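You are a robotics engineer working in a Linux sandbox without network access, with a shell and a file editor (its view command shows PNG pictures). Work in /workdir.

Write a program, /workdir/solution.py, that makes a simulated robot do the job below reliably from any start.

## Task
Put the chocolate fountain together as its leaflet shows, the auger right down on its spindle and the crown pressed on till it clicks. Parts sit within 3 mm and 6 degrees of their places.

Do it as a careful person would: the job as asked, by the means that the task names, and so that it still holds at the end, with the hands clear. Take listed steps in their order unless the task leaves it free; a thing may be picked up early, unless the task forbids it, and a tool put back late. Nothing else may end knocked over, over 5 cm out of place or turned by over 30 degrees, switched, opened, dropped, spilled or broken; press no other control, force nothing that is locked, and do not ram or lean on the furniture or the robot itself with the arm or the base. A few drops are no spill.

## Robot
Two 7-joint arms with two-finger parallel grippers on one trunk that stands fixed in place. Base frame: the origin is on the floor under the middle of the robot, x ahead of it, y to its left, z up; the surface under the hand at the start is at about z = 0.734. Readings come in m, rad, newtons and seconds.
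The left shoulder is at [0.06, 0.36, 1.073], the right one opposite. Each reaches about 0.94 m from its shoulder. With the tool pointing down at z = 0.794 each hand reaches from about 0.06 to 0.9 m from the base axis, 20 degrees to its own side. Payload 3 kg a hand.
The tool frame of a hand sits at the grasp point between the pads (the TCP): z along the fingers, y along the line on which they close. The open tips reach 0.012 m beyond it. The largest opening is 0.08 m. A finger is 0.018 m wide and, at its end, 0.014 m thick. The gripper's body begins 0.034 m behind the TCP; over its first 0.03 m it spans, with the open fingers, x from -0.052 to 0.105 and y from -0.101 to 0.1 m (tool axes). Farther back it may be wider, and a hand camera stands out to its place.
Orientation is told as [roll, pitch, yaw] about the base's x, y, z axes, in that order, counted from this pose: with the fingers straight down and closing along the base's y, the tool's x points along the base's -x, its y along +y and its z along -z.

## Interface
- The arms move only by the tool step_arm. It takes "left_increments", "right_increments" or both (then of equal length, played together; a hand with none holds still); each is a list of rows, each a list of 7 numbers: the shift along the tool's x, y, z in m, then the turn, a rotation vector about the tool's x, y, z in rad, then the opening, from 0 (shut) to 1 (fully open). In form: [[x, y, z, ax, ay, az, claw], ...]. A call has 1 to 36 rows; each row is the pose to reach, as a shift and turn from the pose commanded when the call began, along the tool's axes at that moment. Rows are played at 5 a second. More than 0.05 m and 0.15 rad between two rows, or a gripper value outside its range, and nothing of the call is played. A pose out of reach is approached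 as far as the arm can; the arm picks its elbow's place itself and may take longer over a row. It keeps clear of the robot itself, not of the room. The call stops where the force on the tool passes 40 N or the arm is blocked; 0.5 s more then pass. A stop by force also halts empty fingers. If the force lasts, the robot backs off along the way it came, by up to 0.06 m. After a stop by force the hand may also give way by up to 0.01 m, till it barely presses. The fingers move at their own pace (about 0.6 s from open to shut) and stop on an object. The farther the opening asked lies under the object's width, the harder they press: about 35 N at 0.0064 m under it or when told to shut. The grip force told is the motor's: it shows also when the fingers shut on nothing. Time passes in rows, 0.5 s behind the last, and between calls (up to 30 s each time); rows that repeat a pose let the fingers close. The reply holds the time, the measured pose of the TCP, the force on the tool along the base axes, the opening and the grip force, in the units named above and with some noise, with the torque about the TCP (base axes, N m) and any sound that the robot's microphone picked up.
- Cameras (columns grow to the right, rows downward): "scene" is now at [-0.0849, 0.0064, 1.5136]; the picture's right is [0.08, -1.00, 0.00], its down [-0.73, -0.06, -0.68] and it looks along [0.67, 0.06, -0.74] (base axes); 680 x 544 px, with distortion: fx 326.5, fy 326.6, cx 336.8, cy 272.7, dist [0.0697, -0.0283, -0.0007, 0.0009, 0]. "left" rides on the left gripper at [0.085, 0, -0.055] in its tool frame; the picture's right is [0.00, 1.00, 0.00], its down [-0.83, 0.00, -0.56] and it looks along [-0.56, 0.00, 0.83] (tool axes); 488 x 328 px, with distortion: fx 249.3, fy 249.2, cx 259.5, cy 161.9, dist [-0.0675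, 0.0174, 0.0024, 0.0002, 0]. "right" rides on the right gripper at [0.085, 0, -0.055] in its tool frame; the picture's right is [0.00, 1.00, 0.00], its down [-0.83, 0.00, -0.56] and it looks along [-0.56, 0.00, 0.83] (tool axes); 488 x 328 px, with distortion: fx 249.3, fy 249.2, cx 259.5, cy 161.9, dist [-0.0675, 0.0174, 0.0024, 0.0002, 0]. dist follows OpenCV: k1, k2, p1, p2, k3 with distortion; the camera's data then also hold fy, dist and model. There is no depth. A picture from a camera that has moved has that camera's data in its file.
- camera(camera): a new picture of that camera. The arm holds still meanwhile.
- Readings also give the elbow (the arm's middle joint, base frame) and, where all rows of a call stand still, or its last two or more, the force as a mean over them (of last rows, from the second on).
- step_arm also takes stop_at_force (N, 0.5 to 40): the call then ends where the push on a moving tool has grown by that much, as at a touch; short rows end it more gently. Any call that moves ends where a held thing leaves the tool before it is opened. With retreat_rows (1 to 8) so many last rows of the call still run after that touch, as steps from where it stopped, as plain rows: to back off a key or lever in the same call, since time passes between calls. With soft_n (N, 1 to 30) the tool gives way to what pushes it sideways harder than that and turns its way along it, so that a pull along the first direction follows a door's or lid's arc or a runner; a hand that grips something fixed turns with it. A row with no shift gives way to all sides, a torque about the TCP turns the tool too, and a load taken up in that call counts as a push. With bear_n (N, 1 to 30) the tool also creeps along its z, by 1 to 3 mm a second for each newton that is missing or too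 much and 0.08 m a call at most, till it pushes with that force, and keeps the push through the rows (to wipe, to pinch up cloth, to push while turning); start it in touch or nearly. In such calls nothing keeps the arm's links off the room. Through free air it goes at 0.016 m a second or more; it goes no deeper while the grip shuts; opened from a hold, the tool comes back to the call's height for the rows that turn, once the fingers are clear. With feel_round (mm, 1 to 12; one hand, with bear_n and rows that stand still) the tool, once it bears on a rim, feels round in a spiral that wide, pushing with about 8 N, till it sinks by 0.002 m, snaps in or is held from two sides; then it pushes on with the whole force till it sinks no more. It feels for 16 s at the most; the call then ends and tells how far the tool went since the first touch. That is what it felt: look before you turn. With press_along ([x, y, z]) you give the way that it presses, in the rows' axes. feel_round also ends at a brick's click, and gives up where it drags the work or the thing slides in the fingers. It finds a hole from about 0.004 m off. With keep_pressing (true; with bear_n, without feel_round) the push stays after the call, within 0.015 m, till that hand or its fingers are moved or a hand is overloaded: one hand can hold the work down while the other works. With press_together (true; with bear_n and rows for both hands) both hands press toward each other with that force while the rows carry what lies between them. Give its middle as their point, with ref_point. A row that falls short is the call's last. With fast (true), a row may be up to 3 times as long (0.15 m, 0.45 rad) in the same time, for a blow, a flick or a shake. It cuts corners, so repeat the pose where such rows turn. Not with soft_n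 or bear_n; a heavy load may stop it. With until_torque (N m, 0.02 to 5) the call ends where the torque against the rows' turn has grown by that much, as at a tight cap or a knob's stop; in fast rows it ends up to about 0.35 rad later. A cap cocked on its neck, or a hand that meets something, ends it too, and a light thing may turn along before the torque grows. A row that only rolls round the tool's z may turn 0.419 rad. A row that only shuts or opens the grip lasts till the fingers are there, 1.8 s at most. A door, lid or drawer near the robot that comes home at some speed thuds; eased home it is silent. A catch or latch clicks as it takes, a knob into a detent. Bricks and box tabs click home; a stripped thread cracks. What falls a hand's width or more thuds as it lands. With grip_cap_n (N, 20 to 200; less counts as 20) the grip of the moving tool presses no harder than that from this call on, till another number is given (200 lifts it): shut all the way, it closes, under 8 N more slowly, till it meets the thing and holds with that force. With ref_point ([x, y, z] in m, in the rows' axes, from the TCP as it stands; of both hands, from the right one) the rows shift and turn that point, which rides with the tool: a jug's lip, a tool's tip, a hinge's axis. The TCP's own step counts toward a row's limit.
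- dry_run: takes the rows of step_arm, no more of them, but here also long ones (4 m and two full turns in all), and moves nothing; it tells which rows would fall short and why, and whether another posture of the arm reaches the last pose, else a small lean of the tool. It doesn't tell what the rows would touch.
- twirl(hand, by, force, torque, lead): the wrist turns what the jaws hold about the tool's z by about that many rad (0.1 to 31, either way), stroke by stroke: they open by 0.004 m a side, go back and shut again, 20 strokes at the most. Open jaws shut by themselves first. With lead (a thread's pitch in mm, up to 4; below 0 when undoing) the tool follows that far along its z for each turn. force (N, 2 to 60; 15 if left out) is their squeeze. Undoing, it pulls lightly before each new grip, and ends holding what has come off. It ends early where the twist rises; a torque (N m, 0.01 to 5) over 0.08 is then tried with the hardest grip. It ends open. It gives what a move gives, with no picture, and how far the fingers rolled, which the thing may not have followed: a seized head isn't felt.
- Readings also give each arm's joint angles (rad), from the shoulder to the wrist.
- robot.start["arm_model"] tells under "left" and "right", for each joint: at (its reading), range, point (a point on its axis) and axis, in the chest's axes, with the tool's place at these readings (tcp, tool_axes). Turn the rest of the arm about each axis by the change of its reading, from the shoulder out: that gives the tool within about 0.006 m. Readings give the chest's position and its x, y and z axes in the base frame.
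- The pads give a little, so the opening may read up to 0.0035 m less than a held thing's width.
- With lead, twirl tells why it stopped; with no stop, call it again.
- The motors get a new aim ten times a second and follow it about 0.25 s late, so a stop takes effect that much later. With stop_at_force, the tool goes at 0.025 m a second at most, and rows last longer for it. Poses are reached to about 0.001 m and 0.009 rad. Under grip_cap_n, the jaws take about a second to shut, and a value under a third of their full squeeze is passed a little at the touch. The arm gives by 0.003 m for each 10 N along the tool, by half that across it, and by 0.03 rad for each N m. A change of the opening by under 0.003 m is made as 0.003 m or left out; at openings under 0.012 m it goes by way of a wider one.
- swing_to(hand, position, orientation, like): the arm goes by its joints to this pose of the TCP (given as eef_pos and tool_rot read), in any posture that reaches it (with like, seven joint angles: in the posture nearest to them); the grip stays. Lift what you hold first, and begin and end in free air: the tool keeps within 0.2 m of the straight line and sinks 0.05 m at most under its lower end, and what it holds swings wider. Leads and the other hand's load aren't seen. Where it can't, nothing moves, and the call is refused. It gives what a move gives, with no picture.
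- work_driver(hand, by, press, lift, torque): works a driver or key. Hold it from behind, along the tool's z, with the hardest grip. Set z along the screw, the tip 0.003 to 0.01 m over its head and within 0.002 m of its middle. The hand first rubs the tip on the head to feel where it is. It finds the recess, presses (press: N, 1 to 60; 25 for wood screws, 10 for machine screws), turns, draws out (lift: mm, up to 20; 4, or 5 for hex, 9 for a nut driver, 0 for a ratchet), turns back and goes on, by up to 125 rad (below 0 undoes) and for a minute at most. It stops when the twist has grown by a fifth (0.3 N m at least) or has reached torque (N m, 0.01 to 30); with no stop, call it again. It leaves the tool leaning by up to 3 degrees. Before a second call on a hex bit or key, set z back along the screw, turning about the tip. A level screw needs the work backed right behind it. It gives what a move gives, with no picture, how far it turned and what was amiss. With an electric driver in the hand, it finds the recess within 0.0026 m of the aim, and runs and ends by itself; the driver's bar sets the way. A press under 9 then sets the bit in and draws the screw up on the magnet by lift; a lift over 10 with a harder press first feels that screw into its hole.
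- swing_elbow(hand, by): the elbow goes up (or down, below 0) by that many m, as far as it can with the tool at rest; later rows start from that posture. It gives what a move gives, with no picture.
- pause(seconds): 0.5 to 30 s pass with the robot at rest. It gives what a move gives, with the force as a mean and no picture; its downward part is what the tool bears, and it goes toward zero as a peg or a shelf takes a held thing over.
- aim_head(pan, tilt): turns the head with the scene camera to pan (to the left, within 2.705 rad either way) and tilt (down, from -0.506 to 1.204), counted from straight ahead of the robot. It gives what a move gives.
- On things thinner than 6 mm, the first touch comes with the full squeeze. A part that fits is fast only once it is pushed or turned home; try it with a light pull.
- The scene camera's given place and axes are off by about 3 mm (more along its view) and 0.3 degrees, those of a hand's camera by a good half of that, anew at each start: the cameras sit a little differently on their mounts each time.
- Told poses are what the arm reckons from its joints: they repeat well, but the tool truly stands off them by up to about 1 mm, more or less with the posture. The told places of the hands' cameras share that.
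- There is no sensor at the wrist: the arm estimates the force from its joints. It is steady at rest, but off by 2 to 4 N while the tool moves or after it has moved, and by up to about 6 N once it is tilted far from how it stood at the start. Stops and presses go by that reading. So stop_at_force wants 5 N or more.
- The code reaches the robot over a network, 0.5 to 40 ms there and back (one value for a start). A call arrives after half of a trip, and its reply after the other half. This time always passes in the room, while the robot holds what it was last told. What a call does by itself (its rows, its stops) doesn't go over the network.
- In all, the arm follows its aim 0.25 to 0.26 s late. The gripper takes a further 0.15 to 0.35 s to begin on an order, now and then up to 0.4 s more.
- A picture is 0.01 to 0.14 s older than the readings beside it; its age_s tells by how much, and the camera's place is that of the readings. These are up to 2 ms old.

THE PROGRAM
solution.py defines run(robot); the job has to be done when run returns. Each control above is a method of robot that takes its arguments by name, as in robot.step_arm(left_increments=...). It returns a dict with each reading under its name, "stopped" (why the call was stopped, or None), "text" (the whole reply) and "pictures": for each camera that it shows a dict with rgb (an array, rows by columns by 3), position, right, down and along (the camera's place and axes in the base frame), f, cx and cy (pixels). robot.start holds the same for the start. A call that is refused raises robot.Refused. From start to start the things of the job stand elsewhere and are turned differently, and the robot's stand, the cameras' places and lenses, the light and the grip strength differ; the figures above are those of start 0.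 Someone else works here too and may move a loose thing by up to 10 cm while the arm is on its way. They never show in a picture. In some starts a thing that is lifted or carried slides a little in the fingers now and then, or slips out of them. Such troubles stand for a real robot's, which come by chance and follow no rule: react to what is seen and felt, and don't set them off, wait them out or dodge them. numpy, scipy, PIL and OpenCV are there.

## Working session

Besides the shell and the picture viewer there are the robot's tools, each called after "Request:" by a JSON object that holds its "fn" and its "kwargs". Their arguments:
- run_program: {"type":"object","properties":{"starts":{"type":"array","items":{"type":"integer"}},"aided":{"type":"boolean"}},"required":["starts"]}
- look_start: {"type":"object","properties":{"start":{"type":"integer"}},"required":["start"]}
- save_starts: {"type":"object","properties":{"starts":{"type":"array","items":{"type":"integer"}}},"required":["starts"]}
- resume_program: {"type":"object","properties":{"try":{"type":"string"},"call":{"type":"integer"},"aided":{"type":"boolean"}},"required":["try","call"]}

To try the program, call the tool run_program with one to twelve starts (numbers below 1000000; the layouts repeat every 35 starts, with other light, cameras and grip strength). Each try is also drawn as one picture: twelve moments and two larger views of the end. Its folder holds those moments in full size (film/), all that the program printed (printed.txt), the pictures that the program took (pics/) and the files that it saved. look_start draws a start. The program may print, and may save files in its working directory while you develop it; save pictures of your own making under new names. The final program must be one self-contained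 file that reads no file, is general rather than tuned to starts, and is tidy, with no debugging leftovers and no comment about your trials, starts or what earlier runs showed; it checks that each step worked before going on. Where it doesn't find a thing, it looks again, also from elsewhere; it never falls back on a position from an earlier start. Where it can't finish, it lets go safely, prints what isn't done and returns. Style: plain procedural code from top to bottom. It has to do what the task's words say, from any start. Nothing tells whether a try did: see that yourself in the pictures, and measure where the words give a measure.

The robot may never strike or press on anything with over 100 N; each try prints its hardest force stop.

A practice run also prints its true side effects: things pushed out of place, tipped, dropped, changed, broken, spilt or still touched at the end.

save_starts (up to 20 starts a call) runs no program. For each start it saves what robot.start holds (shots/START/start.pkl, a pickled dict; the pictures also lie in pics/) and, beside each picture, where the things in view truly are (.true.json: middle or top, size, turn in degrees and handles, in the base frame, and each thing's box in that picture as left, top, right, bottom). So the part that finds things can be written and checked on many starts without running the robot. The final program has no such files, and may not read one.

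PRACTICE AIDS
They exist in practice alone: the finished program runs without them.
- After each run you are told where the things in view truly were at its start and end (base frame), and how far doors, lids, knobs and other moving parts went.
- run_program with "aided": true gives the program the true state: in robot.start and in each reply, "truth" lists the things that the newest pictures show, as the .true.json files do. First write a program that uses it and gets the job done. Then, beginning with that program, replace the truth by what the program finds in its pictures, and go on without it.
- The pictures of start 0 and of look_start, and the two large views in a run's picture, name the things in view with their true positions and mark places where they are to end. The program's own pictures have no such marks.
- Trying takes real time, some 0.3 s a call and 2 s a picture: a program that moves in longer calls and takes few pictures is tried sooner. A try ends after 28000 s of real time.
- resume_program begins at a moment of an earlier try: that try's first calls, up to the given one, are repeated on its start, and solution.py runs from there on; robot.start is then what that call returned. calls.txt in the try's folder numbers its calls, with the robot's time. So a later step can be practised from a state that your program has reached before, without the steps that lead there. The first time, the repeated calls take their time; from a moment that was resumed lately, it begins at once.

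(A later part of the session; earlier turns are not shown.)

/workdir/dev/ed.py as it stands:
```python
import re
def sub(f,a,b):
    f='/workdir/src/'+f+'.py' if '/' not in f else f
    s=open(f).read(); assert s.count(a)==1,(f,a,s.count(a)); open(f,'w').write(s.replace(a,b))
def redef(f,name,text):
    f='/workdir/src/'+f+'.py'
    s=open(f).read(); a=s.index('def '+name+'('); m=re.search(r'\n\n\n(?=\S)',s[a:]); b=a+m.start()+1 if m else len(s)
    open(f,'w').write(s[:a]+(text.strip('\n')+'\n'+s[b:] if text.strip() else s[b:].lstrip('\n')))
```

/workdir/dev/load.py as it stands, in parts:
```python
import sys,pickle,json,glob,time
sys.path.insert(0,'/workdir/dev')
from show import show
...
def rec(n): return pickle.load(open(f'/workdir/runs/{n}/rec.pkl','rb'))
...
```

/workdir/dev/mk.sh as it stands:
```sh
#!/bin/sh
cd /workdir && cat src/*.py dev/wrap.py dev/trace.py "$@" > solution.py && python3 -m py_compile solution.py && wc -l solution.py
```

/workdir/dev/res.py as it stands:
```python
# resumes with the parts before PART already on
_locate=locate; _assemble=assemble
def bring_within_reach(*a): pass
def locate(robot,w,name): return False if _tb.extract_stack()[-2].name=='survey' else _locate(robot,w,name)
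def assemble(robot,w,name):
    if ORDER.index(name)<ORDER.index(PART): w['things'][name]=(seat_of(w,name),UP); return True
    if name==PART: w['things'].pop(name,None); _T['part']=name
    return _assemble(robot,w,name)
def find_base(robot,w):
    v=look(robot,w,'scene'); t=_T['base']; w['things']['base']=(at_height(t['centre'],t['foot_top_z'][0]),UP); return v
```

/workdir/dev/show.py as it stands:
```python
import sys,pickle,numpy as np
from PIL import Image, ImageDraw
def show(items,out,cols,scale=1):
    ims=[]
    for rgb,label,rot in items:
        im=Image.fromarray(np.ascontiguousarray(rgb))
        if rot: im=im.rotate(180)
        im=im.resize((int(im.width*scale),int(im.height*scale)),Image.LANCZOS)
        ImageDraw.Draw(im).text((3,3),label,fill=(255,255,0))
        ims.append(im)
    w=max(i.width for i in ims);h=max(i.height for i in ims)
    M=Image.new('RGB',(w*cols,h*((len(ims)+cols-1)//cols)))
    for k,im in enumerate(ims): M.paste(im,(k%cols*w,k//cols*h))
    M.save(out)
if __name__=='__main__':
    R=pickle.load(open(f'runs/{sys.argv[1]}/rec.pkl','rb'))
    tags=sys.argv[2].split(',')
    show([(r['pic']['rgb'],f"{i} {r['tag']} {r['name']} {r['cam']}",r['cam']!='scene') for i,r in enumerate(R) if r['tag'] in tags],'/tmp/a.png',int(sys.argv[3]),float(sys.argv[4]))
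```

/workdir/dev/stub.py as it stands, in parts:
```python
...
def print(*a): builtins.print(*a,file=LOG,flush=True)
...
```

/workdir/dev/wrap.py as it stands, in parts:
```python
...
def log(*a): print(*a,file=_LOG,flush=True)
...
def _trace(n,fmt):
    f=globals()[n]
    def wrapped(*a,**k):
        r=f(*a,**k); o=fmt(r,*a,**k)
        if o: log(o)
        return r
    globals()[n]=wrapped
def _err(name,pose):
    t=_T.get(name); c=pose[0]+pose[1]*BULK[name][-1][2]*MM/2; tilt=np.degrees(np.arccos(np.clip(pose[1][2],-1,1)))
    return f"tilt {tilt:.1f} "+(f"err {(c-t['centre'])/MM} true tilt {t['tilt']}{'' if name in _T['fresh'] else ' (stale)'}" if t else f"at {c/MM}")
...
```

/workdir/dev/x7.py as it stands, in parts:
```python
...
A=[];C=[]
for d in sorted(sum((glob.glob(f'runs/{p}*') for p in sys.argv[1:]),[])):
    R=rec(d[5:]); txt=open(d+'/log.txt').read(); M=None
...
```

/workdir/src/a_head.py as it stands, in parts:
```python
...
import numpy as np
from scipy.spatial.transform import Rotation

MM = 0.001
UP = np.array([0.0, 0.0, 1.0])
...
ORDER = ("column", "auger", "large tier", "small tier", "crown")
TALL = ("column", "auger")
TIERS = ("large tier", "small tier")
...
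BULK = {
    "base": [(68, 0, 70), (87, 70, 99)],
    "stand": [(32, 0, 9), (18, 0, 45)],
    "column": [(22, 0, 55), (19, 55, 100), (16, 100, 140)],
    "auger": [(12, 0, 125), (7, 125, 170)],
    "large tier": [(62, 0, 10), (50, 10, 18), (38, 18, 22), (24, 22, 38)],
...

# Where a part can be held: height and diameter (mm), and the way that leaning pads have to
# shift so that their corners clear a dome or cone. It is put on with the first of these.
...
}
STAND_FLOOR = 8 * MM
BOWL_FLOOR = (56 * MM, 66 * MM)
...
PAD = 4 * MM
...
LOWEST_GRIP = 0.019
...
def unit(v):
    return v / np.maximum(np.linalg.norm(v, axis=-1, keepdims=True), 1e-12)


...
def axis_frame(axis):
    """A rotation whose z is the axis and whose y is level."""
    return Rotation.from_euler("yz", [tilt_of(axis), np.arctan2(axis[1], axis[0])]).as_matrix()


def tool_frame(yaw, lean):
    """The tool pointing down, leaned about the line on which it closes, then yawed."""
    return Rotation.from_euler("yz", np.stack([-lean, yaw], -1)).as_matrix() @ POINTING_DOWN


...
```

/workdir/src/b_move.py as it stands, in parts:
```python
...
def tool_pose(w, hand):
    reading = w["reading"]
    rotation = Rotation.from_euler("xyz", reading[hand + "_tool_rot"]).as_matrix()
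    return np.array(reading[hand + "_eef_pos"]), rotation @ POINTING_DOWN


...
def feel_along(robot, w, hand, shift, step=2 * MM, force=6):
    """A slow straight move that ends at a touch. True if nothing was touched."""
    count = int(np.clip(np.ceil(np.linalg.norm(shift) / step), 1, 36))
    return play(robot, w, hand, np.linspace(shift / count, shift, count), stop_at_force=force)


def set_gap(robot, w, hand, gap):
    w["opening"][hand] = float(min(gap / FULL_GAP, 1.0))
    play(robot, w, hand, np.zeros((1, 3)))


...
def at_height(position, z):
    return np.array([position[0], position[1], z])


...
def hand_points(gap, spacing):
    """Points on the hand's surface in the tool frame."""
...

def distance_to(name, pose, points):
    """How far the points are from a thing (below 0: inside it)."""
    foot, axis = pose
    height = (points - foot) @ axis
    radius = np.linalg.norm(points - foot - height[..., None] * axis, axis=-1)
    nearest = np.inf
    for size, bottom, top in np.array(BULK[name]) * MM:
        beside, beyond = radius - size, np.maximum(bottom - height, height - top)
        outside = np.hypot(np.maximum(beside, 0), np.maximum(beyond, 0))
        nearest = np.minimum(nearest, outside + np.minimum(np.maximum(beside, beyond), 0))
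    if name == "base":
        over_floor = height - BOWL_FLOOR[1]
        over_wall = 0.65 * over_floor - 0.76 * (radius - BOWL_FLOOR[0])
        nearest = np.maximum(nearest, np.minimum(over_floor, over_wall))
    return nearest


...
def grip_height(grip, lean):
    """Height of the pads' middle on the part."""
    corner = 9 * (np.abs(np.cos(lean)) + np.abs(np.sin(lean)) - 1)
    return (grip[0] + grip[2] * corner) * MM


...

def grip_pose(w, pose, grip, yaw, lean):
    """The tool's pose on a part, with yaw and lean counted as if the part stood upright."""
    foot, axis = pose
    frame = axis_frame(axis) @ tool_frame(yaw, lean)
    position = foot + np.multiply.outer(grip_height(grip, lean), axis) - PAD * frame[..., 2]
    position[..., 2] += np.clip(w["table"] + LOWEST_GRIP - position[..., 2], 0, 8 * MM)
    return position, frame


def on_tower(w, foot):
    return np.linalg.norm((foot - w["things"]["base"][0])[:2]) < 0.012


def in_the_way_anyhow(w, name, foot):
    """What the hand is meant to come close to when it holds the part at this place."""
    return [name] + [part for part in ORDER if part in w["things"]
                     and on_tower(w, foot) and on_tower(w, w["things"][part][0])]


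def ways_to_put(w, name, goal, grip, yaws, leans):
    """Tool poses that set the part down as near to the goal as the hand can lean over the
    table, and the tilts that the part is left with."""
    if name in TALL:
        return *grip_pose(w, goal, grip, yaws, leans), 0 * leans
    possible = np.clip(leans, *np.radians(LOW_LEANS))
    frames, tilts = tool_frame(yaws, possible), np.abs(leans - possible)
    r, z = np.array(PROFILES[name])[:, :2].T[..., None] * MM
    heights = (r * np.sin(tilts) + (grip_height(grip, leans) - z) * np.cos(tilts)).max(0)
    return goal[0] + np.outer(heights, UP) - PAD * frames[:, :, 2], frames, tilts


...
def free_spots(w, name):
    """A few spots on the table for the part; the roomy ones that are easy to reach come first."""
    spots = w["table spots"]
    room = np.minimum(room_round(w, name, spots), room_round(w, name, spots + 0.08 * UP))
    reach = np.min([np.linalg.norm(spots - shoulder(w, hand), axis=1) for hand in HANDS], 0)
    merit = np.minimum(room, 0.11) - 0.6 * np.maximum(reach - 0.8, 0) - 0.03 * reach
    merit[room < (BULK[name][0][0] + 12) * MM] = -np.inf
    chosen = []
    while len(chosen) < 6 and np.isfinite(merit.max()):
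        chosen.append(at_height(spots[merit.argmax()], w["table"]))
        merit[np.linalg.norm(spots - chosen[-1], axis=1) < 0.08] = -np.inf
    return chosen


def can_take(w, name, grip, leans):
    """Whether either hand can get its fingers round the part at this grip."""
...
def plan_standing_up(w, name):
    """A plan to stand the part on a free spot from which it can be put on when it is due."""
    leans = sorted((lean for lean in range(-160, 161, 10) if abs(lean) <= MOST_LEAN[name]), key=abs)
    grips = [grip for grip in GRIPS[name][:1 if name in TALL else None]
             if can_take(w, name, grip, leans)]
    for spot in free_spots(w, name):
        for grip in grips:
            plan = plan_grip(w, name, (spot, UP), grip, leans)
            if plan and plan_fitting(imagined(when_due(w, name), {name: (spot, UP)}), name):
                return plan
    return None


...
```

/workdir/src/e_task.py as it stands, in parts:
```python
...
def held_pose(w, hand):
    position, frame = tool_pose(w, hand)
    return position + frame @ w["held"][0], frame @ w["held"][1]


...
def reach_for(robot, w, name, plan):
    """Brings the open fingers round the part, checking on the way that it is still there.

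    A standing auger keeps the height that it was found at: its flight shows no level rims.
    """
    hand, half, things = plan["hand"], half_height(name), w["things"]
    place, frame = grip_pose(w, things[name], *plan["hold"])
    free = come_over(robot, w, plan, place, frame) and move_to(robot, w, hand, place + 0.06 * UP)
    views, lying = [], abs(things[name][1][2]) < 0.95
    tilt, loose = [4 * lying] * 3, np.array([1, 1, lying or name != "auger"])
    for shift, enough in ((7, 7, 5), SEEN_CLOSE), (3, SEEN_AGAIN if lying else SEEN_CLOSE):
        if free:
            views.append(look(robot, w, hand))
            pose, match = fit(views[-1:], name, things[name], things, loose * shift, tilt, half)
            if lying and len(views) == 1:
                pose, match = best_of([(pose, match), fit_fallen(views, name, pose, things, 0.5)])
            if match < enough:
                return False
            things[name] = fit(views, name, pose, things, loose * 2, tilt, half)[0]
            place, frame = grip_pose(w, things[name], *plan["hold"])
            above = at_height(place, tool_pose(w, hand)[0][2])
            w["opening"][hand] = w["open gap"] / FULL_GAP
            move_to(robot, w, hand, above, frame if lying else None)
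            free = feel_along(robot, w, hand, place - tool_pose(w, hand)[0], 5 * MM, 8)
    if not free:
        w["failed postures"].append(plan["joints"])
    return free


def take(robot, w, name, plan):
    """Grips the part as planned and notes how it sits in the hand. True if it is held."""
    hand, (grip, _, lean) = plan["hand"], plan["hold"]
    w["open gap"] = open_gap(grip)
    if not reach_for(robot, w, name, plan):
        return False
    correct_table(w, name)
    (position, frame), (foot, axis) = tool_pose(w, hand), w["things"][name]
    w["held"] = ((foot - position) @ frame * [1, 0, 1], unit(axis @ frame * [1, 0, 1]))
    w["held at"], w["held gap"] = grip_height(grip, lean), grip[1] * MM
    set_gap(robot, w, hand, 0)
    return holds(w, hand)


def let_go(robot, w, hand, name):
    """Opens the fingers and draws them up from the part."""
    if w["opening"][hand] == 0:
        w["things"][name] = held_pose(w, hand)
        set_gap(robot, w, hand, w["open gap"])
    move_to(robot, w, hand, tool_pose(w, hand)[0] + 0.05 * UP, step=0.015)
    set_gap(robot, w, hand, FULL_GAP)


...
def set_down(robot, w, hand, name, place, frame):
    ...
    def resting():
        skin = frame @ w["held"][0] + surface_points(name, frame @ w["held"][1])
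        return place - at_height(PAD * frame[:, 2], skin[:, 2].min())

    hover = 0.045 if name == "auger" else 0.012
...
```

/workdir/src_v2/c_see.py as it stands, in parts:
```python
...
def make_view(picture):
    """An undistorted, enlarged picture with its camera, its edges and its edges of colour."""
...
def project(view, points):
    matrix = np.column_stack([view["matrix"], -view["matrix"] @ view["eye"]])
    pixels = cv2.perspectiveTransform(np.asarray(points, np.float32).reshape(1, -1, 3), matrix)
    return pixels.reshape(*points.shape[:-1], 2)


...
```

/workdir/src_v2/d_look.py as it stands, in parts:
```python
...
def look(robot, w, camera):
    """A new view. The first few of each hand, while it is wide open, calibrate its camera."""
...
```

```bash
cd /workdir && cat > /tmp/e.py <<'EOF'
import sys,re; sys.path.insert(0,'/workdir/dev')
from ed import *
s=open('src/a_head.py').read(); a=s.index('# Where a part can be held'); b=s.index('STAND_FLOOR =')
open('src/a_head.py','w').write(s[:a]+'''# Where a part can be held: height and width (mm), the way that leaning pads have to shift so
# that their corners clear a dome or cone, and how far off the axis they are (mm). A part is
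# put on with the first of its grips.
GRIPS = {
    "column": [(118, 32, 0, 0), (42, 44, 0, 0), (70, 38, 0, 0), (88, 38, 0, 0), (12, 44, 0, 0),
               (130, 32, 0, 0)],
    "auger": [(156, 14, 0, 0), (70, 22, 0, 0), (40, 22, 0, 0), (100, 22, 0, 0), (12, 22, 0, 0)],
    "large tier": [(32.5, 47, 1, 0)],
    "small tier": [(28.5, 41, 1, 0)],
    "crown": [(21, 56, 0, 0), (5, 40, -1, 0)],
}

# A tier that lies upside down is pinched at its sloping rim, which tips it by RIM_SLOPE. Set
# on its edge at TOPPLING_TILT, it comes down the right way up.
RIM_GRIPS = {"large tier": [(0, 2, 0, 56), (0, 2, 0, -56)],
             "small tier": [(0, 2, 0, 40), (0, 2, 0, -40)]}
RIM_LEANS = (125, 135, -140)
RIM_SLOPE, TOPPLING_TILT = np.radians([38, 56])

'''+s[b:])
redef('b_move','grip_pose','''
def grip_pose(w, pose, grip, yaw, lean):
    """The tool's pose on a part, with yaw and lean counted as if the part stood upright."""
    foot, axis = pose
    frame = axis_frame(axis) @ tool_frame(yaw, lean)
    position = foot + np.multiply.outer(grip_height(grip, lean), axis)
    position += frame @ [0, grip[3] * MM, -PAD]
    position[..., 2] += np.clip(w["table"] + LOWEST_GRIP - position[..., 2], 0, 8 * MM)
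    return position, frame


def as_gripped(grip, foot, axis):
    """What becomes of a part's pose in the tool frame when the pads shut on it."""
    axis, jaws = unit(axis * [1, 0, 1]), np.array([0, 1, 0])
    cos, sin = np.cos(np.sign(grip[3]) * RIM_SLOPE), np.sign(grip[3]) * np.sin(RIM_SLOPE)
    return foot * [1, 0, 1] + grip[3] * MM * (sin * axis - cos * jaws), cos * axis + sin * jaws
''')
sub('b_move','''def ways_to_put(w, name, goal, grip, yaws, leans):
''','''def ways_to_topple(w, name, spot, grip, yaws, leans):
    """Tool poses that set a tier, pinched at its rim, on its edge beside the spot."""
    foot, axis = as_gripped(grip, PAD * UP, UP @ tool_frame(yaws, leans))
    level = unit(np.cross(axis, UP))
    tilted = Rotation.from_euler("yz", [(TOPPLING_TILT, yaw) for yaw in yaws]).as_matrix()
    frames = tilted @ np.stack([np.cross(level, axis), level, axis], 1)
    downhill, radius = tilted[:, :, 0], BULK[name][0][0] * MM
    places = spot + radius * (unit(downhill * [1, 1, 0]) - downhill)
    places -= np.einsum("nij,nj->ni", frames, foot)
    places[:, 2] = np.maximum(places[:, 2], lowest_reach(w, frames))
    return places, frames


def ways_to_put(w, name, goal, grip, yaws, leans):
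''')
sub('b_move','''        return *grip_pose(w, goal, grip, yaws, leans), 0 * leans
''','''        return *grip_pose(w, goal, grip, yaws, leans), 0 * leans
    if grip[3]:
        return *ways_to_topple(w, name, goal[0], grip, yaws, leans), 0 * leans
''')
sub('b_move','''def distance_to(name, pose, points):
''','''def lowest_reach(w, frames):
    """How low the tool can go, so turned, before the hand comes too close to the table."""
    return w["table"] + 4 * MM - (frames[..., 2, :] @ hand_points(0, 20).T).min(-1)


def distance_to(name, pose, points):
''')
sub('b_move','''    grips = [grip for grip in GRIPS[name][:1 if name in TALL else None]
             if can_take(w, name, grip, leans)]
''','''    grips = GRIPS[name][:1] if name in TALL else GRIPS[name]
    if name in TIERS and w["things"][name][1][2] < -0.9:
        grips, leans = RIM_GRIPS[name], RIM_LEANS
    grips = [grip for grip in grips if can_take(w, name, grip, leans)]
''')
sub('e_task','''((foot - position) @ frame * [1, 0, 1], unit(axis @ frame * [1, 0, 1]))''','''as_gripped(grip, (foot - position) @ frame, axis @ frame)''')
sub('e_task','''    """Opens the fingers and draws them up from the part."""
    if w["opening"][hand] == 0:
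        w["things"][name] = held_pose(w, hand)
        set_gap(robot, w, hand, w["open gap"])
''','''    """Opens the fingers and draws them up from the part; from a pinched rim, first back."""
    if w["opening"][hand] == 0:
        w["things"][name] = held_pose(w, hand)
        set_gap(robot, w, hand, w["open gap"])
        if w["held gap"] < 5 * MM:
            feel_along(robot, w, hand, -0.07 * tool_pose(w, hand)[1][:, 2], 4 * MM, 10)
''')
sub('e_task','''        return place - at_height(PAD * frame[:, 2], skin[:, 2].min())
''','''        height = max(place[2] - skin[:, 2].min(), lowest_reach(w, frame))
        return at_height(place - PAD * frame[:, 2], height)
''')
EOF
python3 /tmp/e.py; export OMP_NUM_THREADS=1 OPENBLAS_NUM_THREADS=1; (timeout 560 python3 dev/x2.py "large tier" 180 > /tmp/a.txt &) ; timeout 560 python3 dev/x2.py "small tier" 180; sleep 20; cat /tmp/a.txt; for s in 1 5 9; do awk '/swing_to/{if(p!="s")printf "%s(%s) ",$1,$2;p="s";next}/step_arm/{p="a"}' runs/024_start$s/calls.txt; grep -B9 DROP runs/024_start$s/log.txt | grep -o "t [0-9.]*$"; echo; done
```

```text
small tier 180 ok 18 of 22 [111@138-] S S S S S S [130@172-] S S S [141@171-] S S S S S [159@156-] S S S S 19
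large tier 180 ok 19 of 22 S S S S S S [136@-157-] S S S [151@-134-] S [157@-124-] S S S S S S S S S 18
2(2.8) 36(57.0) 62(97.2) 85(133.3) 102(160.5) t 128.2
t 0
t 0
t 0
t 0

2(3.1) 39(61.2) 63(98.2) 79(125.8) t 94.2
t 0
t 0
t 0
t 0

2(3.0) 37(57.3) 71(104.1) 86(128.7) t 0
t 0
t 0
t 0
```

```bash
cd /workdir && python3 - <<'EOF'
s=open('dev/res.py').read()
s=s.replace("def assemble(robot,w,name):\n","def assemble(robot,w,name):\n    PART=_T.setdefault('PART',next((n for n in ORDER if n in _T and _T[n]['tilt']>20),None))\n    if ORDER.index(name)>ORDER.index(PART): return False\n")
open('dev/res.py','w').write(s)
EOF
sh dev/mk.sh dev/res.py
```

```text
1663 solution.py
```

Request:
{"fn": "resume_program", "kwargs": {"try": "024_start1", "call": 101, "aided": true}}

```text
start 1: the program ran to its end; ended at 816 s after 301 calls; force stops 0; side effects: none; picture: runs/026_start1/film.png
truly, at the start (base frame, m): fountain base middle [0.663, 0.092, 0.769], turned -109.0 degrees; fountain column middle [0.597, 0.257, 0.79], turned -123.0 degrees; fountain auger middle [0.585, -0.064, 0.813], turned -117.0 degrees; large fountain tier middle [0.799, 0.329, 0.739], turned -174.0 degrees; small fountain tier middle [0.71, -0.101, 0.737], turned -3.0 degrees; fountain crown middle [0.487, -0.131, 0.731], turned 169.0 degrees; auger stand middle [0.585, -0.064, 0.743], turned -117.0 degrees
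truly, at the end (base frame, m): 
Not done: these parts are not on the fountain: small tier, crown
```

Request:
{"fn": "resume_program", "kwargs": {"try": "024_start5", "call": 78, "aided": true}}

```text
start 5: the program ran to its end; ended at 531 s after 142 calls; force stops 0; side effects: fountain large on the floor; fountain large was dropped, not set down; picture: runs/027_start5/film.png
truly, at the start (base frame, m): fountain base middle [0.705, 0.084, 0.787], turned 63.0 degrees; fountain column middle [0.588, 0.203, 0.808], turned -147.0 degrees; fountain auger middle [0.479, 0.126, 0.831], turned -131.0 degrees; large fountain tier middle [0.911, 0.332, 0.757], turned -19.0 degrees; small fountain tier middle [0.622, -0.075, 0.755], turned 67.0 degrees; fountain crown middle [0.496, -0.037, 0.749], turned -178.0 degrees; auger stand middle [0.479, 0.126, 0.761], turned -131.0 degrees
truly, at the end (base frame, m): fountain base middle [0.705, 0.084, 0.787], turned 63.0 degrees; fountain column middle [0.705, 0.084, 0.874], turned -147.0 degrees; fountain auger middle [0.705, 0.084, 0.889], turned -129.0 degrees; small fountain tier middle [0.622, -0.075, 0.755], turned 67.0 degrees; fountain crown middle [0.496, -0.037, 0.749], turned -178.0 degrees
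Not done: these parts are not on the fountain: large tier, small tier, crown
```

```bash
cd /workdir && for r in 026 027; do grep -v "pic \|search\|on_tower\|\[2 2 2\]\|fit locate" runs/$r*/log.txt | tr -s ' ' | cut -c1-130 | head -24; echo; done
```

```text
 fit survey base (2, 2, 5) m 0.33 d [ 0. -0. 0.] tilt 0.0 err [-2. 1.4 2.5] true tilt 0
! find small tier m 0.37 tilt 180.0 err [-1. 1.2 2. ] true tilt 180 r 211 z 15
! find small tier m 0.36 tilt 180.0 err [-1.1 1.6 2. ] true tilt 180 r 211 z 15
 !locate small tier True
PLAN assemble small tier NONE t 203.5
PLAN set_aside small tier left grip 0 lean 125 cost 1.2 [ 0.8 0.8 -0.1 1.2 -1. 0.9 -1.6] t 203.5
 fit reach_for small tier [7 7 5] m 0.54 d [ 1.4 -1.4 -0.7] tilt 180.0 err [0.3 0.2 1.3] true tilt 180
 fit reach_for small tier [3 3 3] m 0.59 d [-0.4 0.2 -3.9] tilt 180.0 err [-0.1 0.4 -2.6] true tilt 180
 reach_for small tier True
 !take small tier False gap 0.0085 table err 2.0
 !set_aside small tier True
! find small tier m 0.41 tilt 180.0 err [ 6.7 -1.6 2. ] true tilt 180 (stale) r 211 z 15
! find small tier m 0.38 tilt 180.0 err [ 6.6 -1.7 2. ] true tilt 180 (stale) r 211 z 15
 !locate small tier True
PLAN assemble small tier NONE t 255.8
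PLAN set_aside small tier left grip 0 lean 125 cost 1.4 [ 0.8 0.7 -0.1 1.3 -1. 0.6 -1.7] t 255.8
 fit reach_for small tier [7 7 5] m 0.51 d [ 0.7 -1.1 -3.1] tilt 180.0 err [ 7.2 -2.8 -1.1] true tilt 180 (stale)
 fit reach_for small tier [3 3 3] m 0.61 d [ 0.9 0.9 -1. ] tilt 180.0 err [ 8.1 -1.9 -2.1] true tilt 180 (stale)
 reach_for small tier True
 !take small tier False gap 0.0085 table err 2.0
 !set_aside small tier True
! find small tier m 0.41 tilt 180.0 err [-1.3 1.7 2. ] true tilt 180 r 223 z 15
! find small tier m 0.39 tilt 180.0 err [-1.2 1.8 2. ] true tilt 180 r 223 z 15
 !locate small tier True

 fit survey base (2, 2, 5) m 0.49 d [ 0.1 -0.1 1.3] tilt 0.0 err [0.6 0.8 1.8] true tilt 0
! find large tier m 0.33 tilt 180.0 err [0.3 0.6 1.3] true tilt 180 r 257 z 18
! find large tier m 0.47 tilt 180.0 err [0.3 0.5 1.3] true tilt 180 r 257 z 18
 !locate large tier True
PLAN assemble large tier NONE t 165.3
PLAN set_aside large tier left grip 0 lean -140 cost 1.1 [ 0.1 0.6 -0. 1.5 -0. 0.4 0.1] t 165.3
 fit reach_for large tier [7 7 5] m 0.57 d [-0.3 -0. -0.4] tilt 180.0 err [-0. 0.5 0.9] true tilt 180
 fit reach_for large tier [3 3 3] m 0.45 d [ 0.8 -1. -1.9] tilt 180.0 err [ 0.8 -0.5 -1. ] true tilt 180
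 reach_for large tier True
 take large tier True gap 0.0051 table err 1.3
 carry large tier True h 73.1 F [-1.1, 0.4, 0.8] gap 0.0012
 STOP let_go set_gap None thud, thud [-1.2, 0.6, 1.3] [-3.5, -0.3, -0.1]
 !set_aside large tier True
 REFUSED swing_to swing it found no way there; nothing moved
! find large tier m 0.35 tilt 103.7 err [-115.5 -149.3 101.1] true tilt 180 (stale) r 257 z 18
! find large tier m 0.19 tilt 104.6 err [-112.2 -160.8 104.6] true tilt 180 (stale) r 257 z 18
! find large tier m 0.19 tilt 0.0 err [-175.1 -183.7 93.7] true tilt 180 (stale) r 257 z 18
! find large tier m 0.14 tilt 91.0 err [-238.3 -178.5 109.5] true tilt 180 (stale) r 257 z 18
! find large tier m 0.16 tilt 74.8 err [-220.1 -201.3 108.1] true tilt 180 (stale) r 257 z 18
! find large tier m 0.27 tilt 137.0 err [277.6 210.4 12.5] true tilt 180 (stale) r 257 z 18
! find large tier m 0.26 tilt 137.0 err [230.1 235. 12.5] true tilt 180 (stale) r 257 z 18
! find large tier m 0.19 tilt 137.0 err [-207.6 -285.6 12.5] true tilt 180 (stale) r 257 z 18
! find large tier m 0.15 tilt 104.8 err [-157.2 -276.3 123.9] true tilt 180 (stale) r 257 z 18
 !locate large tier True
```

```bash
cd /workdir && ls runs/027_start5/film | tr '\n' ' '; cat > dev/x6.py <<'EOF'
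from load import *
I=[]
for run,n in (('026_start1','small tier'),('027_start5','large tier')):
    R=rec(run); K=[k for k,r in enumerate(R) if r['tag']=='reach_for'][:2]
    for k in K+[K[1]+1]: I.append((R[k]['pic']['rgb'].copy(),str(k),0))
show(I,'/tmp/a.png',3)
EOF
python3 dev/x6.py
```

```text
00_0s.png 01_32s.png 02_51s.png 03_74s.png 04_101s.png 05_128s.png 06_145s.png 07_201s.png 08_268s.png 09_352s.png 10_422s.png 11_531s.png 
```

View /tmp/a.png

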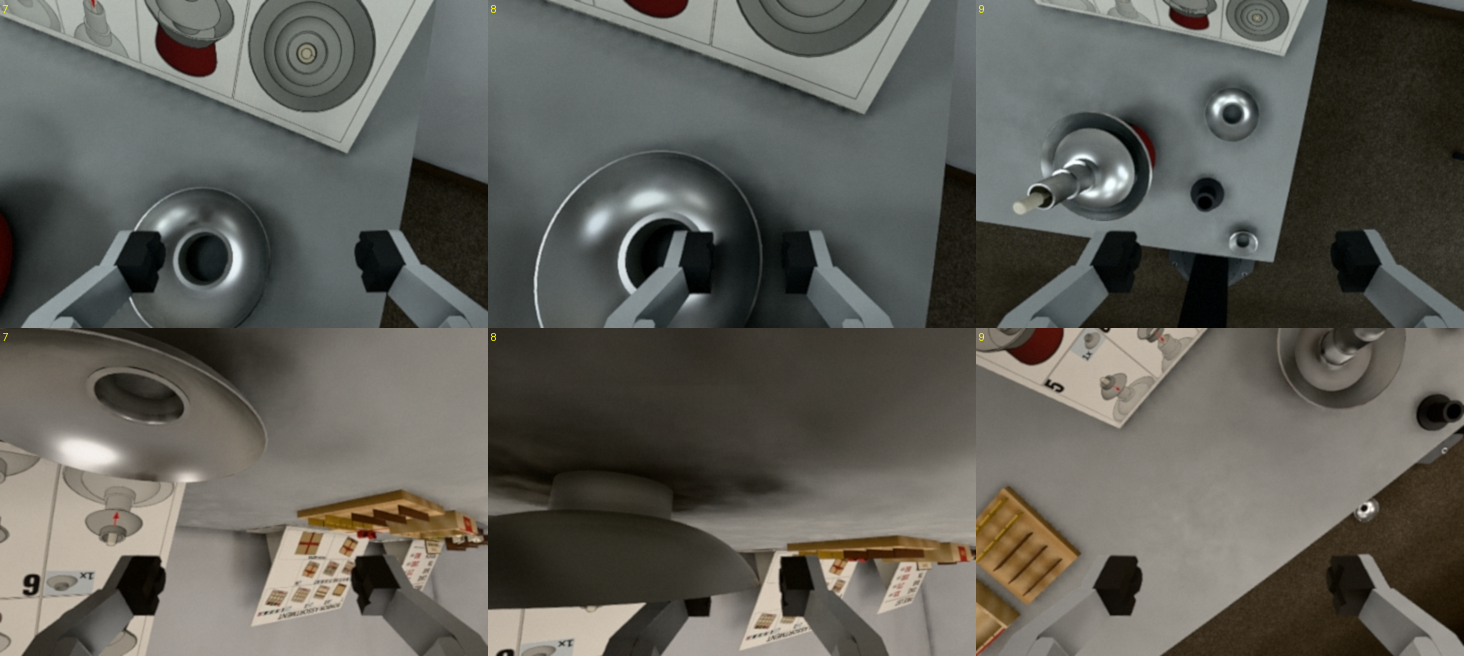

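View /workdir/runs/027_start5/film.png

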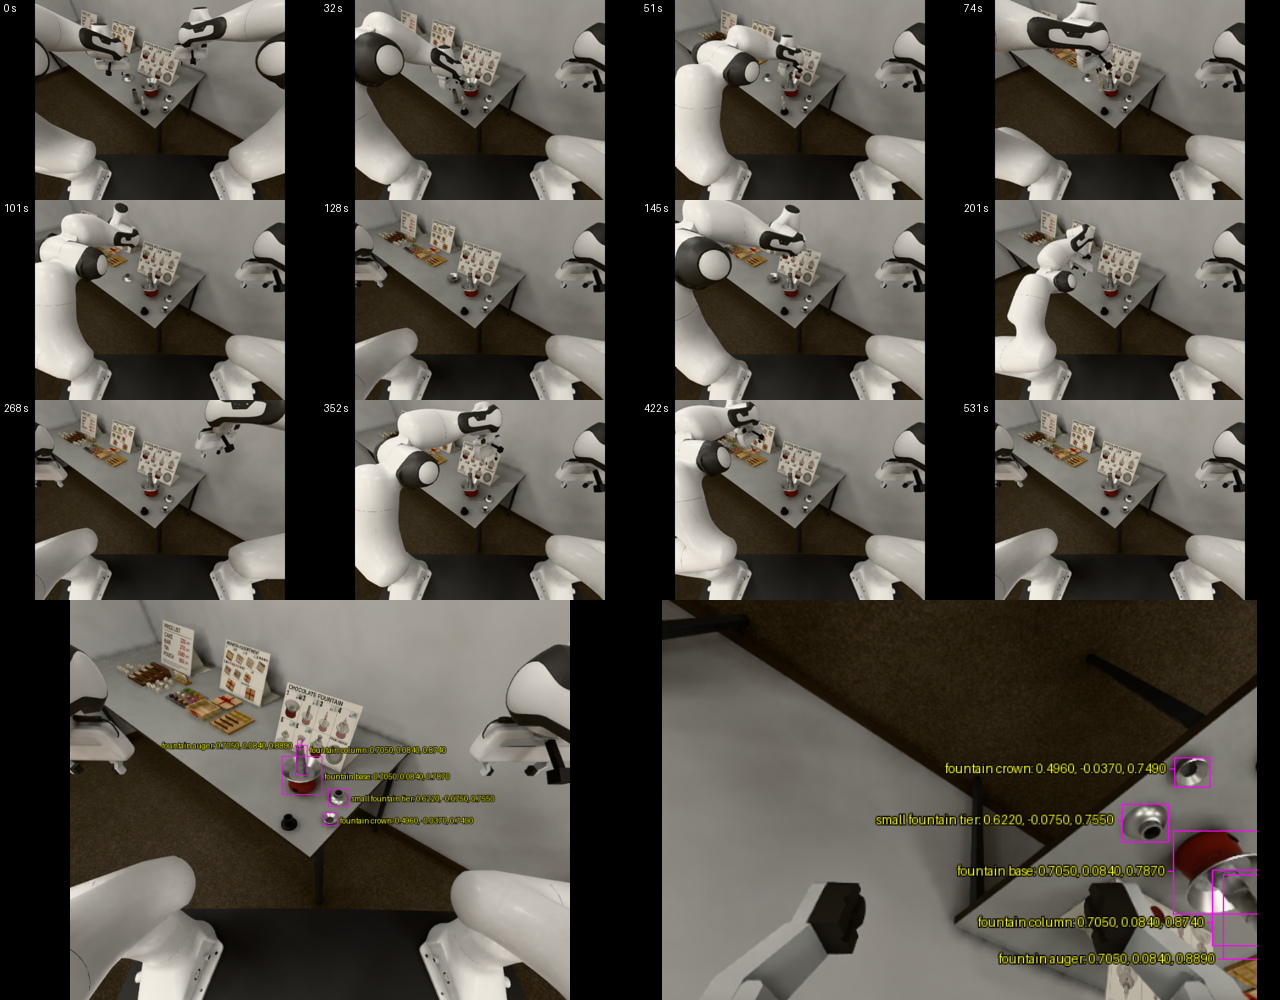

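```bash
cd /workdir && cat > dev/peek.py <<'EOF'
_set_gap=set_gap
def set_gap(robot,w,hand,gap):
    rel=_tb.extract_stack()[-2].name=='let_go' and w['opening'][hand]==0 and w['held gap']<.012
    if rel: look(robot,w,hand); look(robot,w,'scene'); log('!REL',tool_pose(w,hand)[0]/MM,w['table']/MM,_err(_T['part'],held_pose(w,hand)),w['reading'][hand+'_finger_gap'])
    _set_gap(robot,w,hand,gap)
    if rel: look(robot,w,hand); look(robot,w,'scene'); log('!OPEN',_T[_T['part']]['centre'],_T[_T['part']]['tilt'])
ATTEMPTS=1
EOF
python3 - <<'EOF'
import sys; sys.path.insert(0,'dev')
from ed import *
s=open('src/a_head.py').read(); open('src/a_head.py','w').write(s.replace('(0, 2, 0, ','(0, 5, 0, '))
sub('e_task','w["held gap"] < 5 * MM','w["held gap"] < 8 * MM')
EOF
sh dev/mk.sh dev/res.py dev/peek.py
```

```text
1670 solution.py
```

Request:
{"fn": "resume_program", "kwargs": {"try": "024_start1", "call": 101, "aided": true}}

```text
start 1: the program ran to its end; ended at 277 s after 50 calls; force stops 0; side effects: none; picture: runs/028_start1/film.png
truly, at the start (base frame, m): fountain base middle [0.663, 0.092, 0.769], turned -109.0 degrees; fountain column middle [0.597, 0.257, 0.79], turned -123.0 degrees; fountain auger middle [0.585, -0.064, 0.813], turned -117.0 degrees; large fountain tier middle [0.799, 0.329, 0.739], turned -174.0 degrees; small fountain tier middle [0.71, -0.101, 0.737], turned -3.0 degrees; fountain crown middle [0.487, -0.131, 0.731], turned 169.0 degrees; auger stand middle [0.585, -0.064, 0.743], turned -117.0 degrees
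truly, at the end (base frame, m): fountain base middle [0.663, 0.092, 0.769], turned -109.0 degrees; fountain column middle [0.662, 0.093, 0.856], turned -137.0 degrees; fountain auger middle [0.663, 0.093, 0.871], turned -102.0 degrees; large fountain tier middle [0.662, 0.093, 0.838], turned 141.0 degrees; small fountain tier middle [0.521, 0.199, 0.737], turned 13.0 degrees; fountain crown middle [0.487, -0.131, 0.731], turned 169.0 degrees
Not done: these parts are not on the fountain: small tier, crown
```

Request:
{"fn": "resume_program", "kwargs": {"try": "024_start5", "call": 78, "aided": true}}

```text
start 5: the program ran to its end; ended at 283 s after 65 calls; force stops 0; side effects: fountain large on the floor; fountain large was dropped, not set down; picture: runs/029_start5/film.png
truly, at the start (base frame, m): fountain base middle [0.705, 0.084, 0.787], turned 63.0 degrees; fountain column middle [0.588, 0.203, 0.808], turned -147.0 degrees; fountain auger middle [0.479, 0.126, 0.831], turned -131.0 degrees; large fountain tier middle [0.911, 0.332, 0.757], turned -19.0 degrees; small fountain tier middle [0.622, -0.075, 0.755], turned 67.0 degrees; fountain crown middle [0.496, -0.037, 0.749], turned -178.0 degrees; auger stand middle [0.479, 0.126, 0.761], turned -131.0 degrees
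truly, at the end (base frame, m): fountain base middle [0.705, 0.084, 0.787], turned 63.0 degrees; fountain column middle [0.705, 0.084, 0.874], turned -147.0 degrees; fountain auger middle [0.705, 0.084, 0.889], turned -129.0 degrees; large fountain tier middle [0.488, 0.286, 0.027], turned 58.0 degrees; small fountain tier middle [0.622, -0.075, 0.755], turned 67.0 degrees; fountain crown middle [0.496, -0.037, 0.749], turned -178.0 degrees
Not done: these parts are not on the fountain: large tier, small tier, crown
```

```bash
cd /workdir && cat > dev/x6.py <<'EOF'
from load import *
I=[]
for d in sorted(sum((glob.glob(f'runs/{p}*') for p in sys.argv[1:]),[])):
    L=open(d+'/log.txt').read(); L=L[L.index('PLAN set_aside'):].split('\n')
    print('\n'.join([' '.join(l.split())[:120] for l in L if l.strip().startswith(('PLAN set','!','STOP','take','carry'))][:9]))
    R=rec(d[5:]); K=[k for k,r in enumerate(R) if r['tag']=='set_gap'][:4]
    for k in K:
        im=R[k]['pic']['rgb'].copy()
        if R[k]['cam']=='scene':
            v=make_view(R[k]['pic']); c=project(v,tool_pose(R[k],R[k-1]['cam'])[0][None])[0]; im=cv2.resize(cv2.getRectSubPix(np.uint8(np.clip(v['rgb'],0,255)),(244,164),tuple(map(float,c))),(488,328))
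        I.append((cv2.resize(im,(390,262)),str(k),0))
show(I,'/tmp/a.png',4)
EOF
python3 dev/x6.py 028 029
```

```text
PLAN set_aside small tier left grip 0 lean 125 cost 1.4 [ 0.8 0.8 -0.1 1.1 -1. 0.9 -1.6] t 203.7
take small tier True gap 0.0069 table err 1.9
!carry small tier False h 62.4 F [-4.6, -0.1, -0.5] gap 0.0023
!REL [588.2 249. 781.9] 721.9358859103727 tilt 55.4 err [ 2.5 -1.7 7.1] true tilt 62 0.0023
!OPEN [0.538, 0.267, 0.763] 46
!set_aside small tier True
! find small tier m 0.32 tilt 180.0 err [-2.5 0.6 1.9] true tilt 180 r 178 z 15
! find small tier m 0.35 tilt 180.0 err [-2.4 0.9 1.9] true tilt 180 r 178 z 15
!locate small tier True
PLAN set_aside large tier left grip 0 lean -140 cost 1.1 [ 0.1 0.6 -0. 1.5 -0.1 0.4 0.2] t 165.3
take large tier True gap 0.0055 table err 1.1
carry large tier True h 74.1 F [0.4, 0.5, 2.2] gap 0.0012
!REL [570.6 279.8 819.3] 739.0641450715422 tilt 55.9 err [3.3 6.3 1.5] true tilt 57 0.0012
!OPEN [0.547, 0.227, 0.79] 39
STOP let_go move_to None thud [-0.3, -1.2, -0.3] [-2.1, -0.4, 0.0]
!set_aside large tier True
! find large tier m 0.20 tilt 137.0 err [621.6 249.8 742.2] true tilt 0 r 296 z -712
! find large tier m 0.22 tilt 137.0 err [649.8 265.1 742.2] true tilt 0 r 296 z -712
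```

View /tmp/a.png

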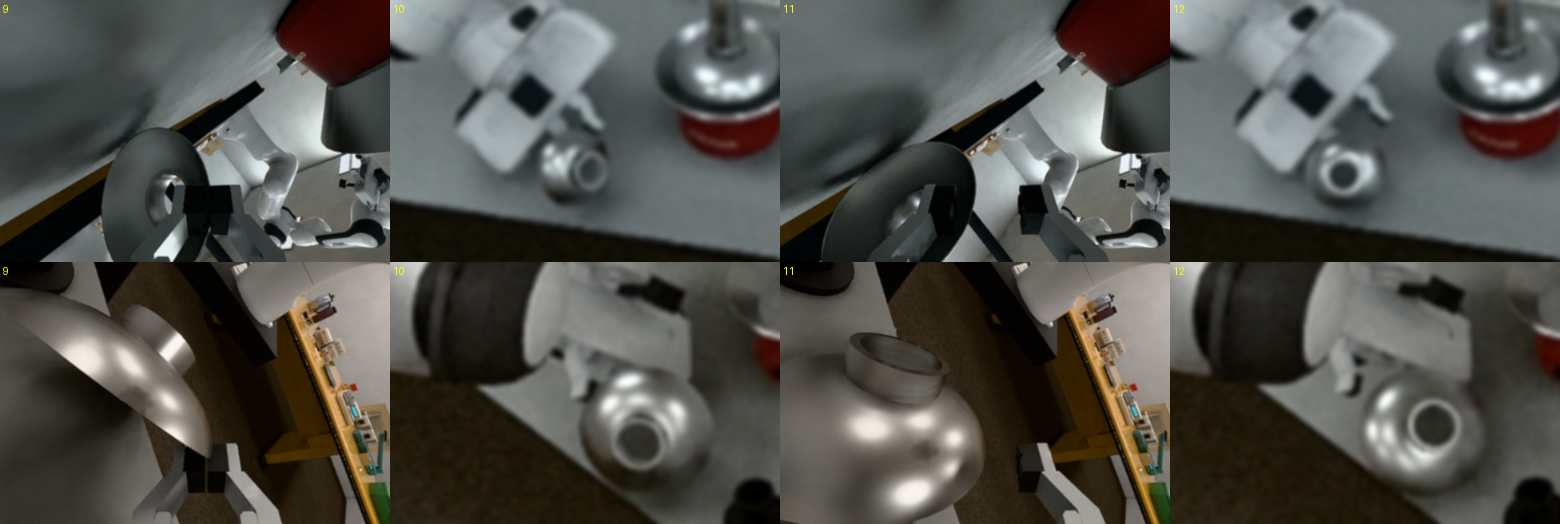

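```bash
cd /workdir && python3 - <<'EOF'
import sys; sys.path.insert(0,'dev')
from ed import *
sub('e_task','''            feel_along(robot, w, hand, -0.07 * tool_pose(w, hand)[1][:, 2], 4 * MM, 10)
''','''            ahead = unit(tool_pose(w, hand)[1][:, 2] * [1, 1, 0])
            feel_along(robot, w, hand, -0.07 * ahead, 4 * MM, 10)
''')
sub('a_head','from scipy.spatial.transform','from scipy.spatial import ConvexHull\nfrom scipy.spatial.transform')
sub('b_move','''    """A few spots on the table for the part; the roomy ones that are easy to reach come first."""
    spots = w["table spots"]
''','''    """A few spots for the part; first those that are roomy, near, and far from the table's edge."""
    spots = w["table spots"]
    borders = ConvexHull(spots[:, :2], qhull_options="QJ").equations
    inside = -(spots[:, :2] @ borders[:, :2].T + borders[:, 2]).max(1)
''')
sub('b_move','''    merit[room < (BULK''','''    merit += 0.7 * np.minimum(inside, 0.07)
    merit[room < (BULK''')
EOF
cat >> dev/trace.py <<'EOF'
_trace('is_at',lambda r,w,h,p,F:None if r or w['reading']['stopped'] else f"  !short {(tool_pose(w,h)[0]-p)/MM} {np.linalg.norm(tool_pose(w,h)[1]-F):.2f} {np.array(w['reading'][h+'_joint angles'])}")
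EOF
sh dev/mk.sh dev/res.py dev/peek.py
```

```text
1676 solution.py
```

Request:
{"fn": "resume_program", "kwargs": {"try": "024_start1", "call": 101, "aided": true}}

```text
start 1: the program ran to its end; ended at 276 s after 51 calls; force stops 0; side effects: none; picture: runs/030_start1/film.png
truly, at the start (base frame, m): fountain base middle [0.663, 0.092, 0.769], turned -109.0 degrees; fountain column middle [0.597, 0.257, 0.79], turned -123.0 degrees; fountain auger middle [0.585, -0.064, 0.813], turned -117.0 degrees; large fountain tier middle [0.799, 0.329, 0.739], turned -174.0 degrees; small fountain tier middle [0.71, -0.101, 0.737], turned -3.0 degrees; fountain crown middle [0.487, -0.131, 0.731], turned 169.0 degrees; auger stand middle [0.585, -0.064, 0.743], turned -117.0 degrees
truly, at the end (base frame, m): 
Not done: these parts are not on the fountain: small tier, crown
```

Request:
{"fn": "resume_program", "kwargs": {"try": "024_start5", "call": 78, "aided": true}}

```text
start 5: the program ran to its end; ended at 230 s after 49 calls; force stops 0; side effects: none; picture: runs/031_start5/film.png
truly, at the start (base frame, m): fountain base middle [0.705, 0.084, 0.787], turned 63.0 degrees; fountain column middle [0.588, 0.203, 0.808], turned -147.0 degrees; fountain auger middle [0.479, 0.126, 0.831], turned -131.0 degrees; large fountain tier middle [0.911, 0.332, 0.757], turned -19.0 degrees; small fountain tier middle [0.622, -0.075, 0.755], turned 67.0 degrees; fountain crown middle [0.496, -0.037, 0.749], turned -178.0 degrees; auger stand middle [0.479, 0.126, 0.761], turned -131.0 degrees
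truly, at the end (base frame, m): fountain base middle [0.705, 0.084, 0.787], turned 63.0 degrees; fountain column middle [0.705, 0.084, 0.874], turned -147.0 degrees; fountain auger middle [0.705, 0.084, 0.889], turned -129.0 degrees; large fountain tier middle [0.637, 0.279, 0.757], turned 2.0 degrees; small fountain tier middle [0.622, -0.075, 0.755], turned 67.0 degrees; fountain crown middle [0.496, -0.037, 0.749], turned -178.0 degrees
Not done: these parts are not on the fountain: large tier, small tier, crown
```

Request:
{"fn": "resume_program", "kwargs": {"try": "024_start9", "call": 85, "aided": true}}

```text
start 9: the program ran to its end; ended at 220 s after 47 calls; force stops 0; side effects: none; picture: runs/032_start9/film.png
truly, at the start (base frame, m): fountain base middle [0.738, 0.092, 0.789], turned 99.0 degrees; fountain column middle [0.567, 0.291, 0.81], turned 177.0 degrees; fountain auger middle [0.57, -0.001, 0.833], turned -56.0 degrees; large fountain tier middle [0.725, 0.332, 0.759], turned -154.0 degrees; small fountain tier middle [0.794, -0.101, 0.757], turned -67.0 degrees; fountain crown middle [0.684, -0.13, 0.751], turned -109.0 degrees; auger stand middle [0.57, -0.001, 0.762], turned -56.0 degrees
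truly, at the end (base frame, m): 
Not done: these parts are not on the fountain: large tier, small tier, crown
```

```bash
cd /workdir && python3 dev/x6.py 030 031 032
```

```text
PLAN set_aside small tier left grip 0 lean 125 cost 1.1 [ 0.8 0.8 -0.1 1.1 -1. 0.9 -1.6] t 201.1
take small tier True gap 0.0068 table err 1.8
!short [-0.8 0.4 -8.4] 0.02 [-0.4 1.3 0.6 1. 0.2 1.7 -3.1]
!carry small tier False h 64.8 F [-4.4, 0.0, -0.7] gap 0.0021
!REL [675.5 262.4 781.6] 721.7767531760387 tilt 55.4 err [ 2.1 -2.9 7.5] true tilt 61 0.0021
!OPEN [0.633, 0.294, 0.764] 46
!set_aside small tier True
! find small tier m 0.37 tilt 180.0 err [ 48.8 -30.8 -25.2] true tilt 46 (stale) r 204 z 42
! find small tier m 0.37 tilt 180.0 err [ 48.8 -30.9 -25.2] true tilt 46 (stale) r 204 z 42
PLAN set_aside large tier left grip 0 lean -140 cost 1.6 [ 0.1 0.6 -0. 1.5 -0.1 0.4 0.1] t 168.3
take large tier True gap 0.0055 table err 1.5
carry large tier True h 72.4 F [-0.4, 2.3, 1.2] gap 0.0012
!REL [660.6 296.6 818.1] 739.4985193051336 tilt 56.1 err [-6.7 3.1 -0.3] true tilt 58 0.0012
!OPEN [0.707, 0.261, 0.79] 39
!set_aside large tier True
! find large tier m 0.42 tilt 180.0 err [1.6 0.4 1.5] true tilt 180 r 207 z 18
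! find large tier m 0.40 tilt 180.0 err [1.3 0. 1.5] true tilt 180 r 207 z 18
!locate large tier True
PLAN set_aside large tier left grip 0 lean 125 cost 1.4 [-0.1 0.6 0.1 1.3 0.7 1.8 0.9] t 169.0
!take large tier False gap 0.0102 table err -2.8
!REL [675.1 241.8 781.2] 737.1841707992671 tilt 143.0 err [-16.9 12.1 -28.7] true tilt 179 0.0102
!OPEN [0.719, 0.211, 0.759] 180
!set_aside large tier True
! find large tier m 0.52 tilt 180.0 err [-1.7 31.7 -2.8] true tilt 180 (stale) r 121 z 22
! find large tier m 0.50 tilt 180.0 err [-2.2 31.6 -2.8] true tilt 180 (stale) r 121 z 22
!locate large tier True
!assemble large tier False
```

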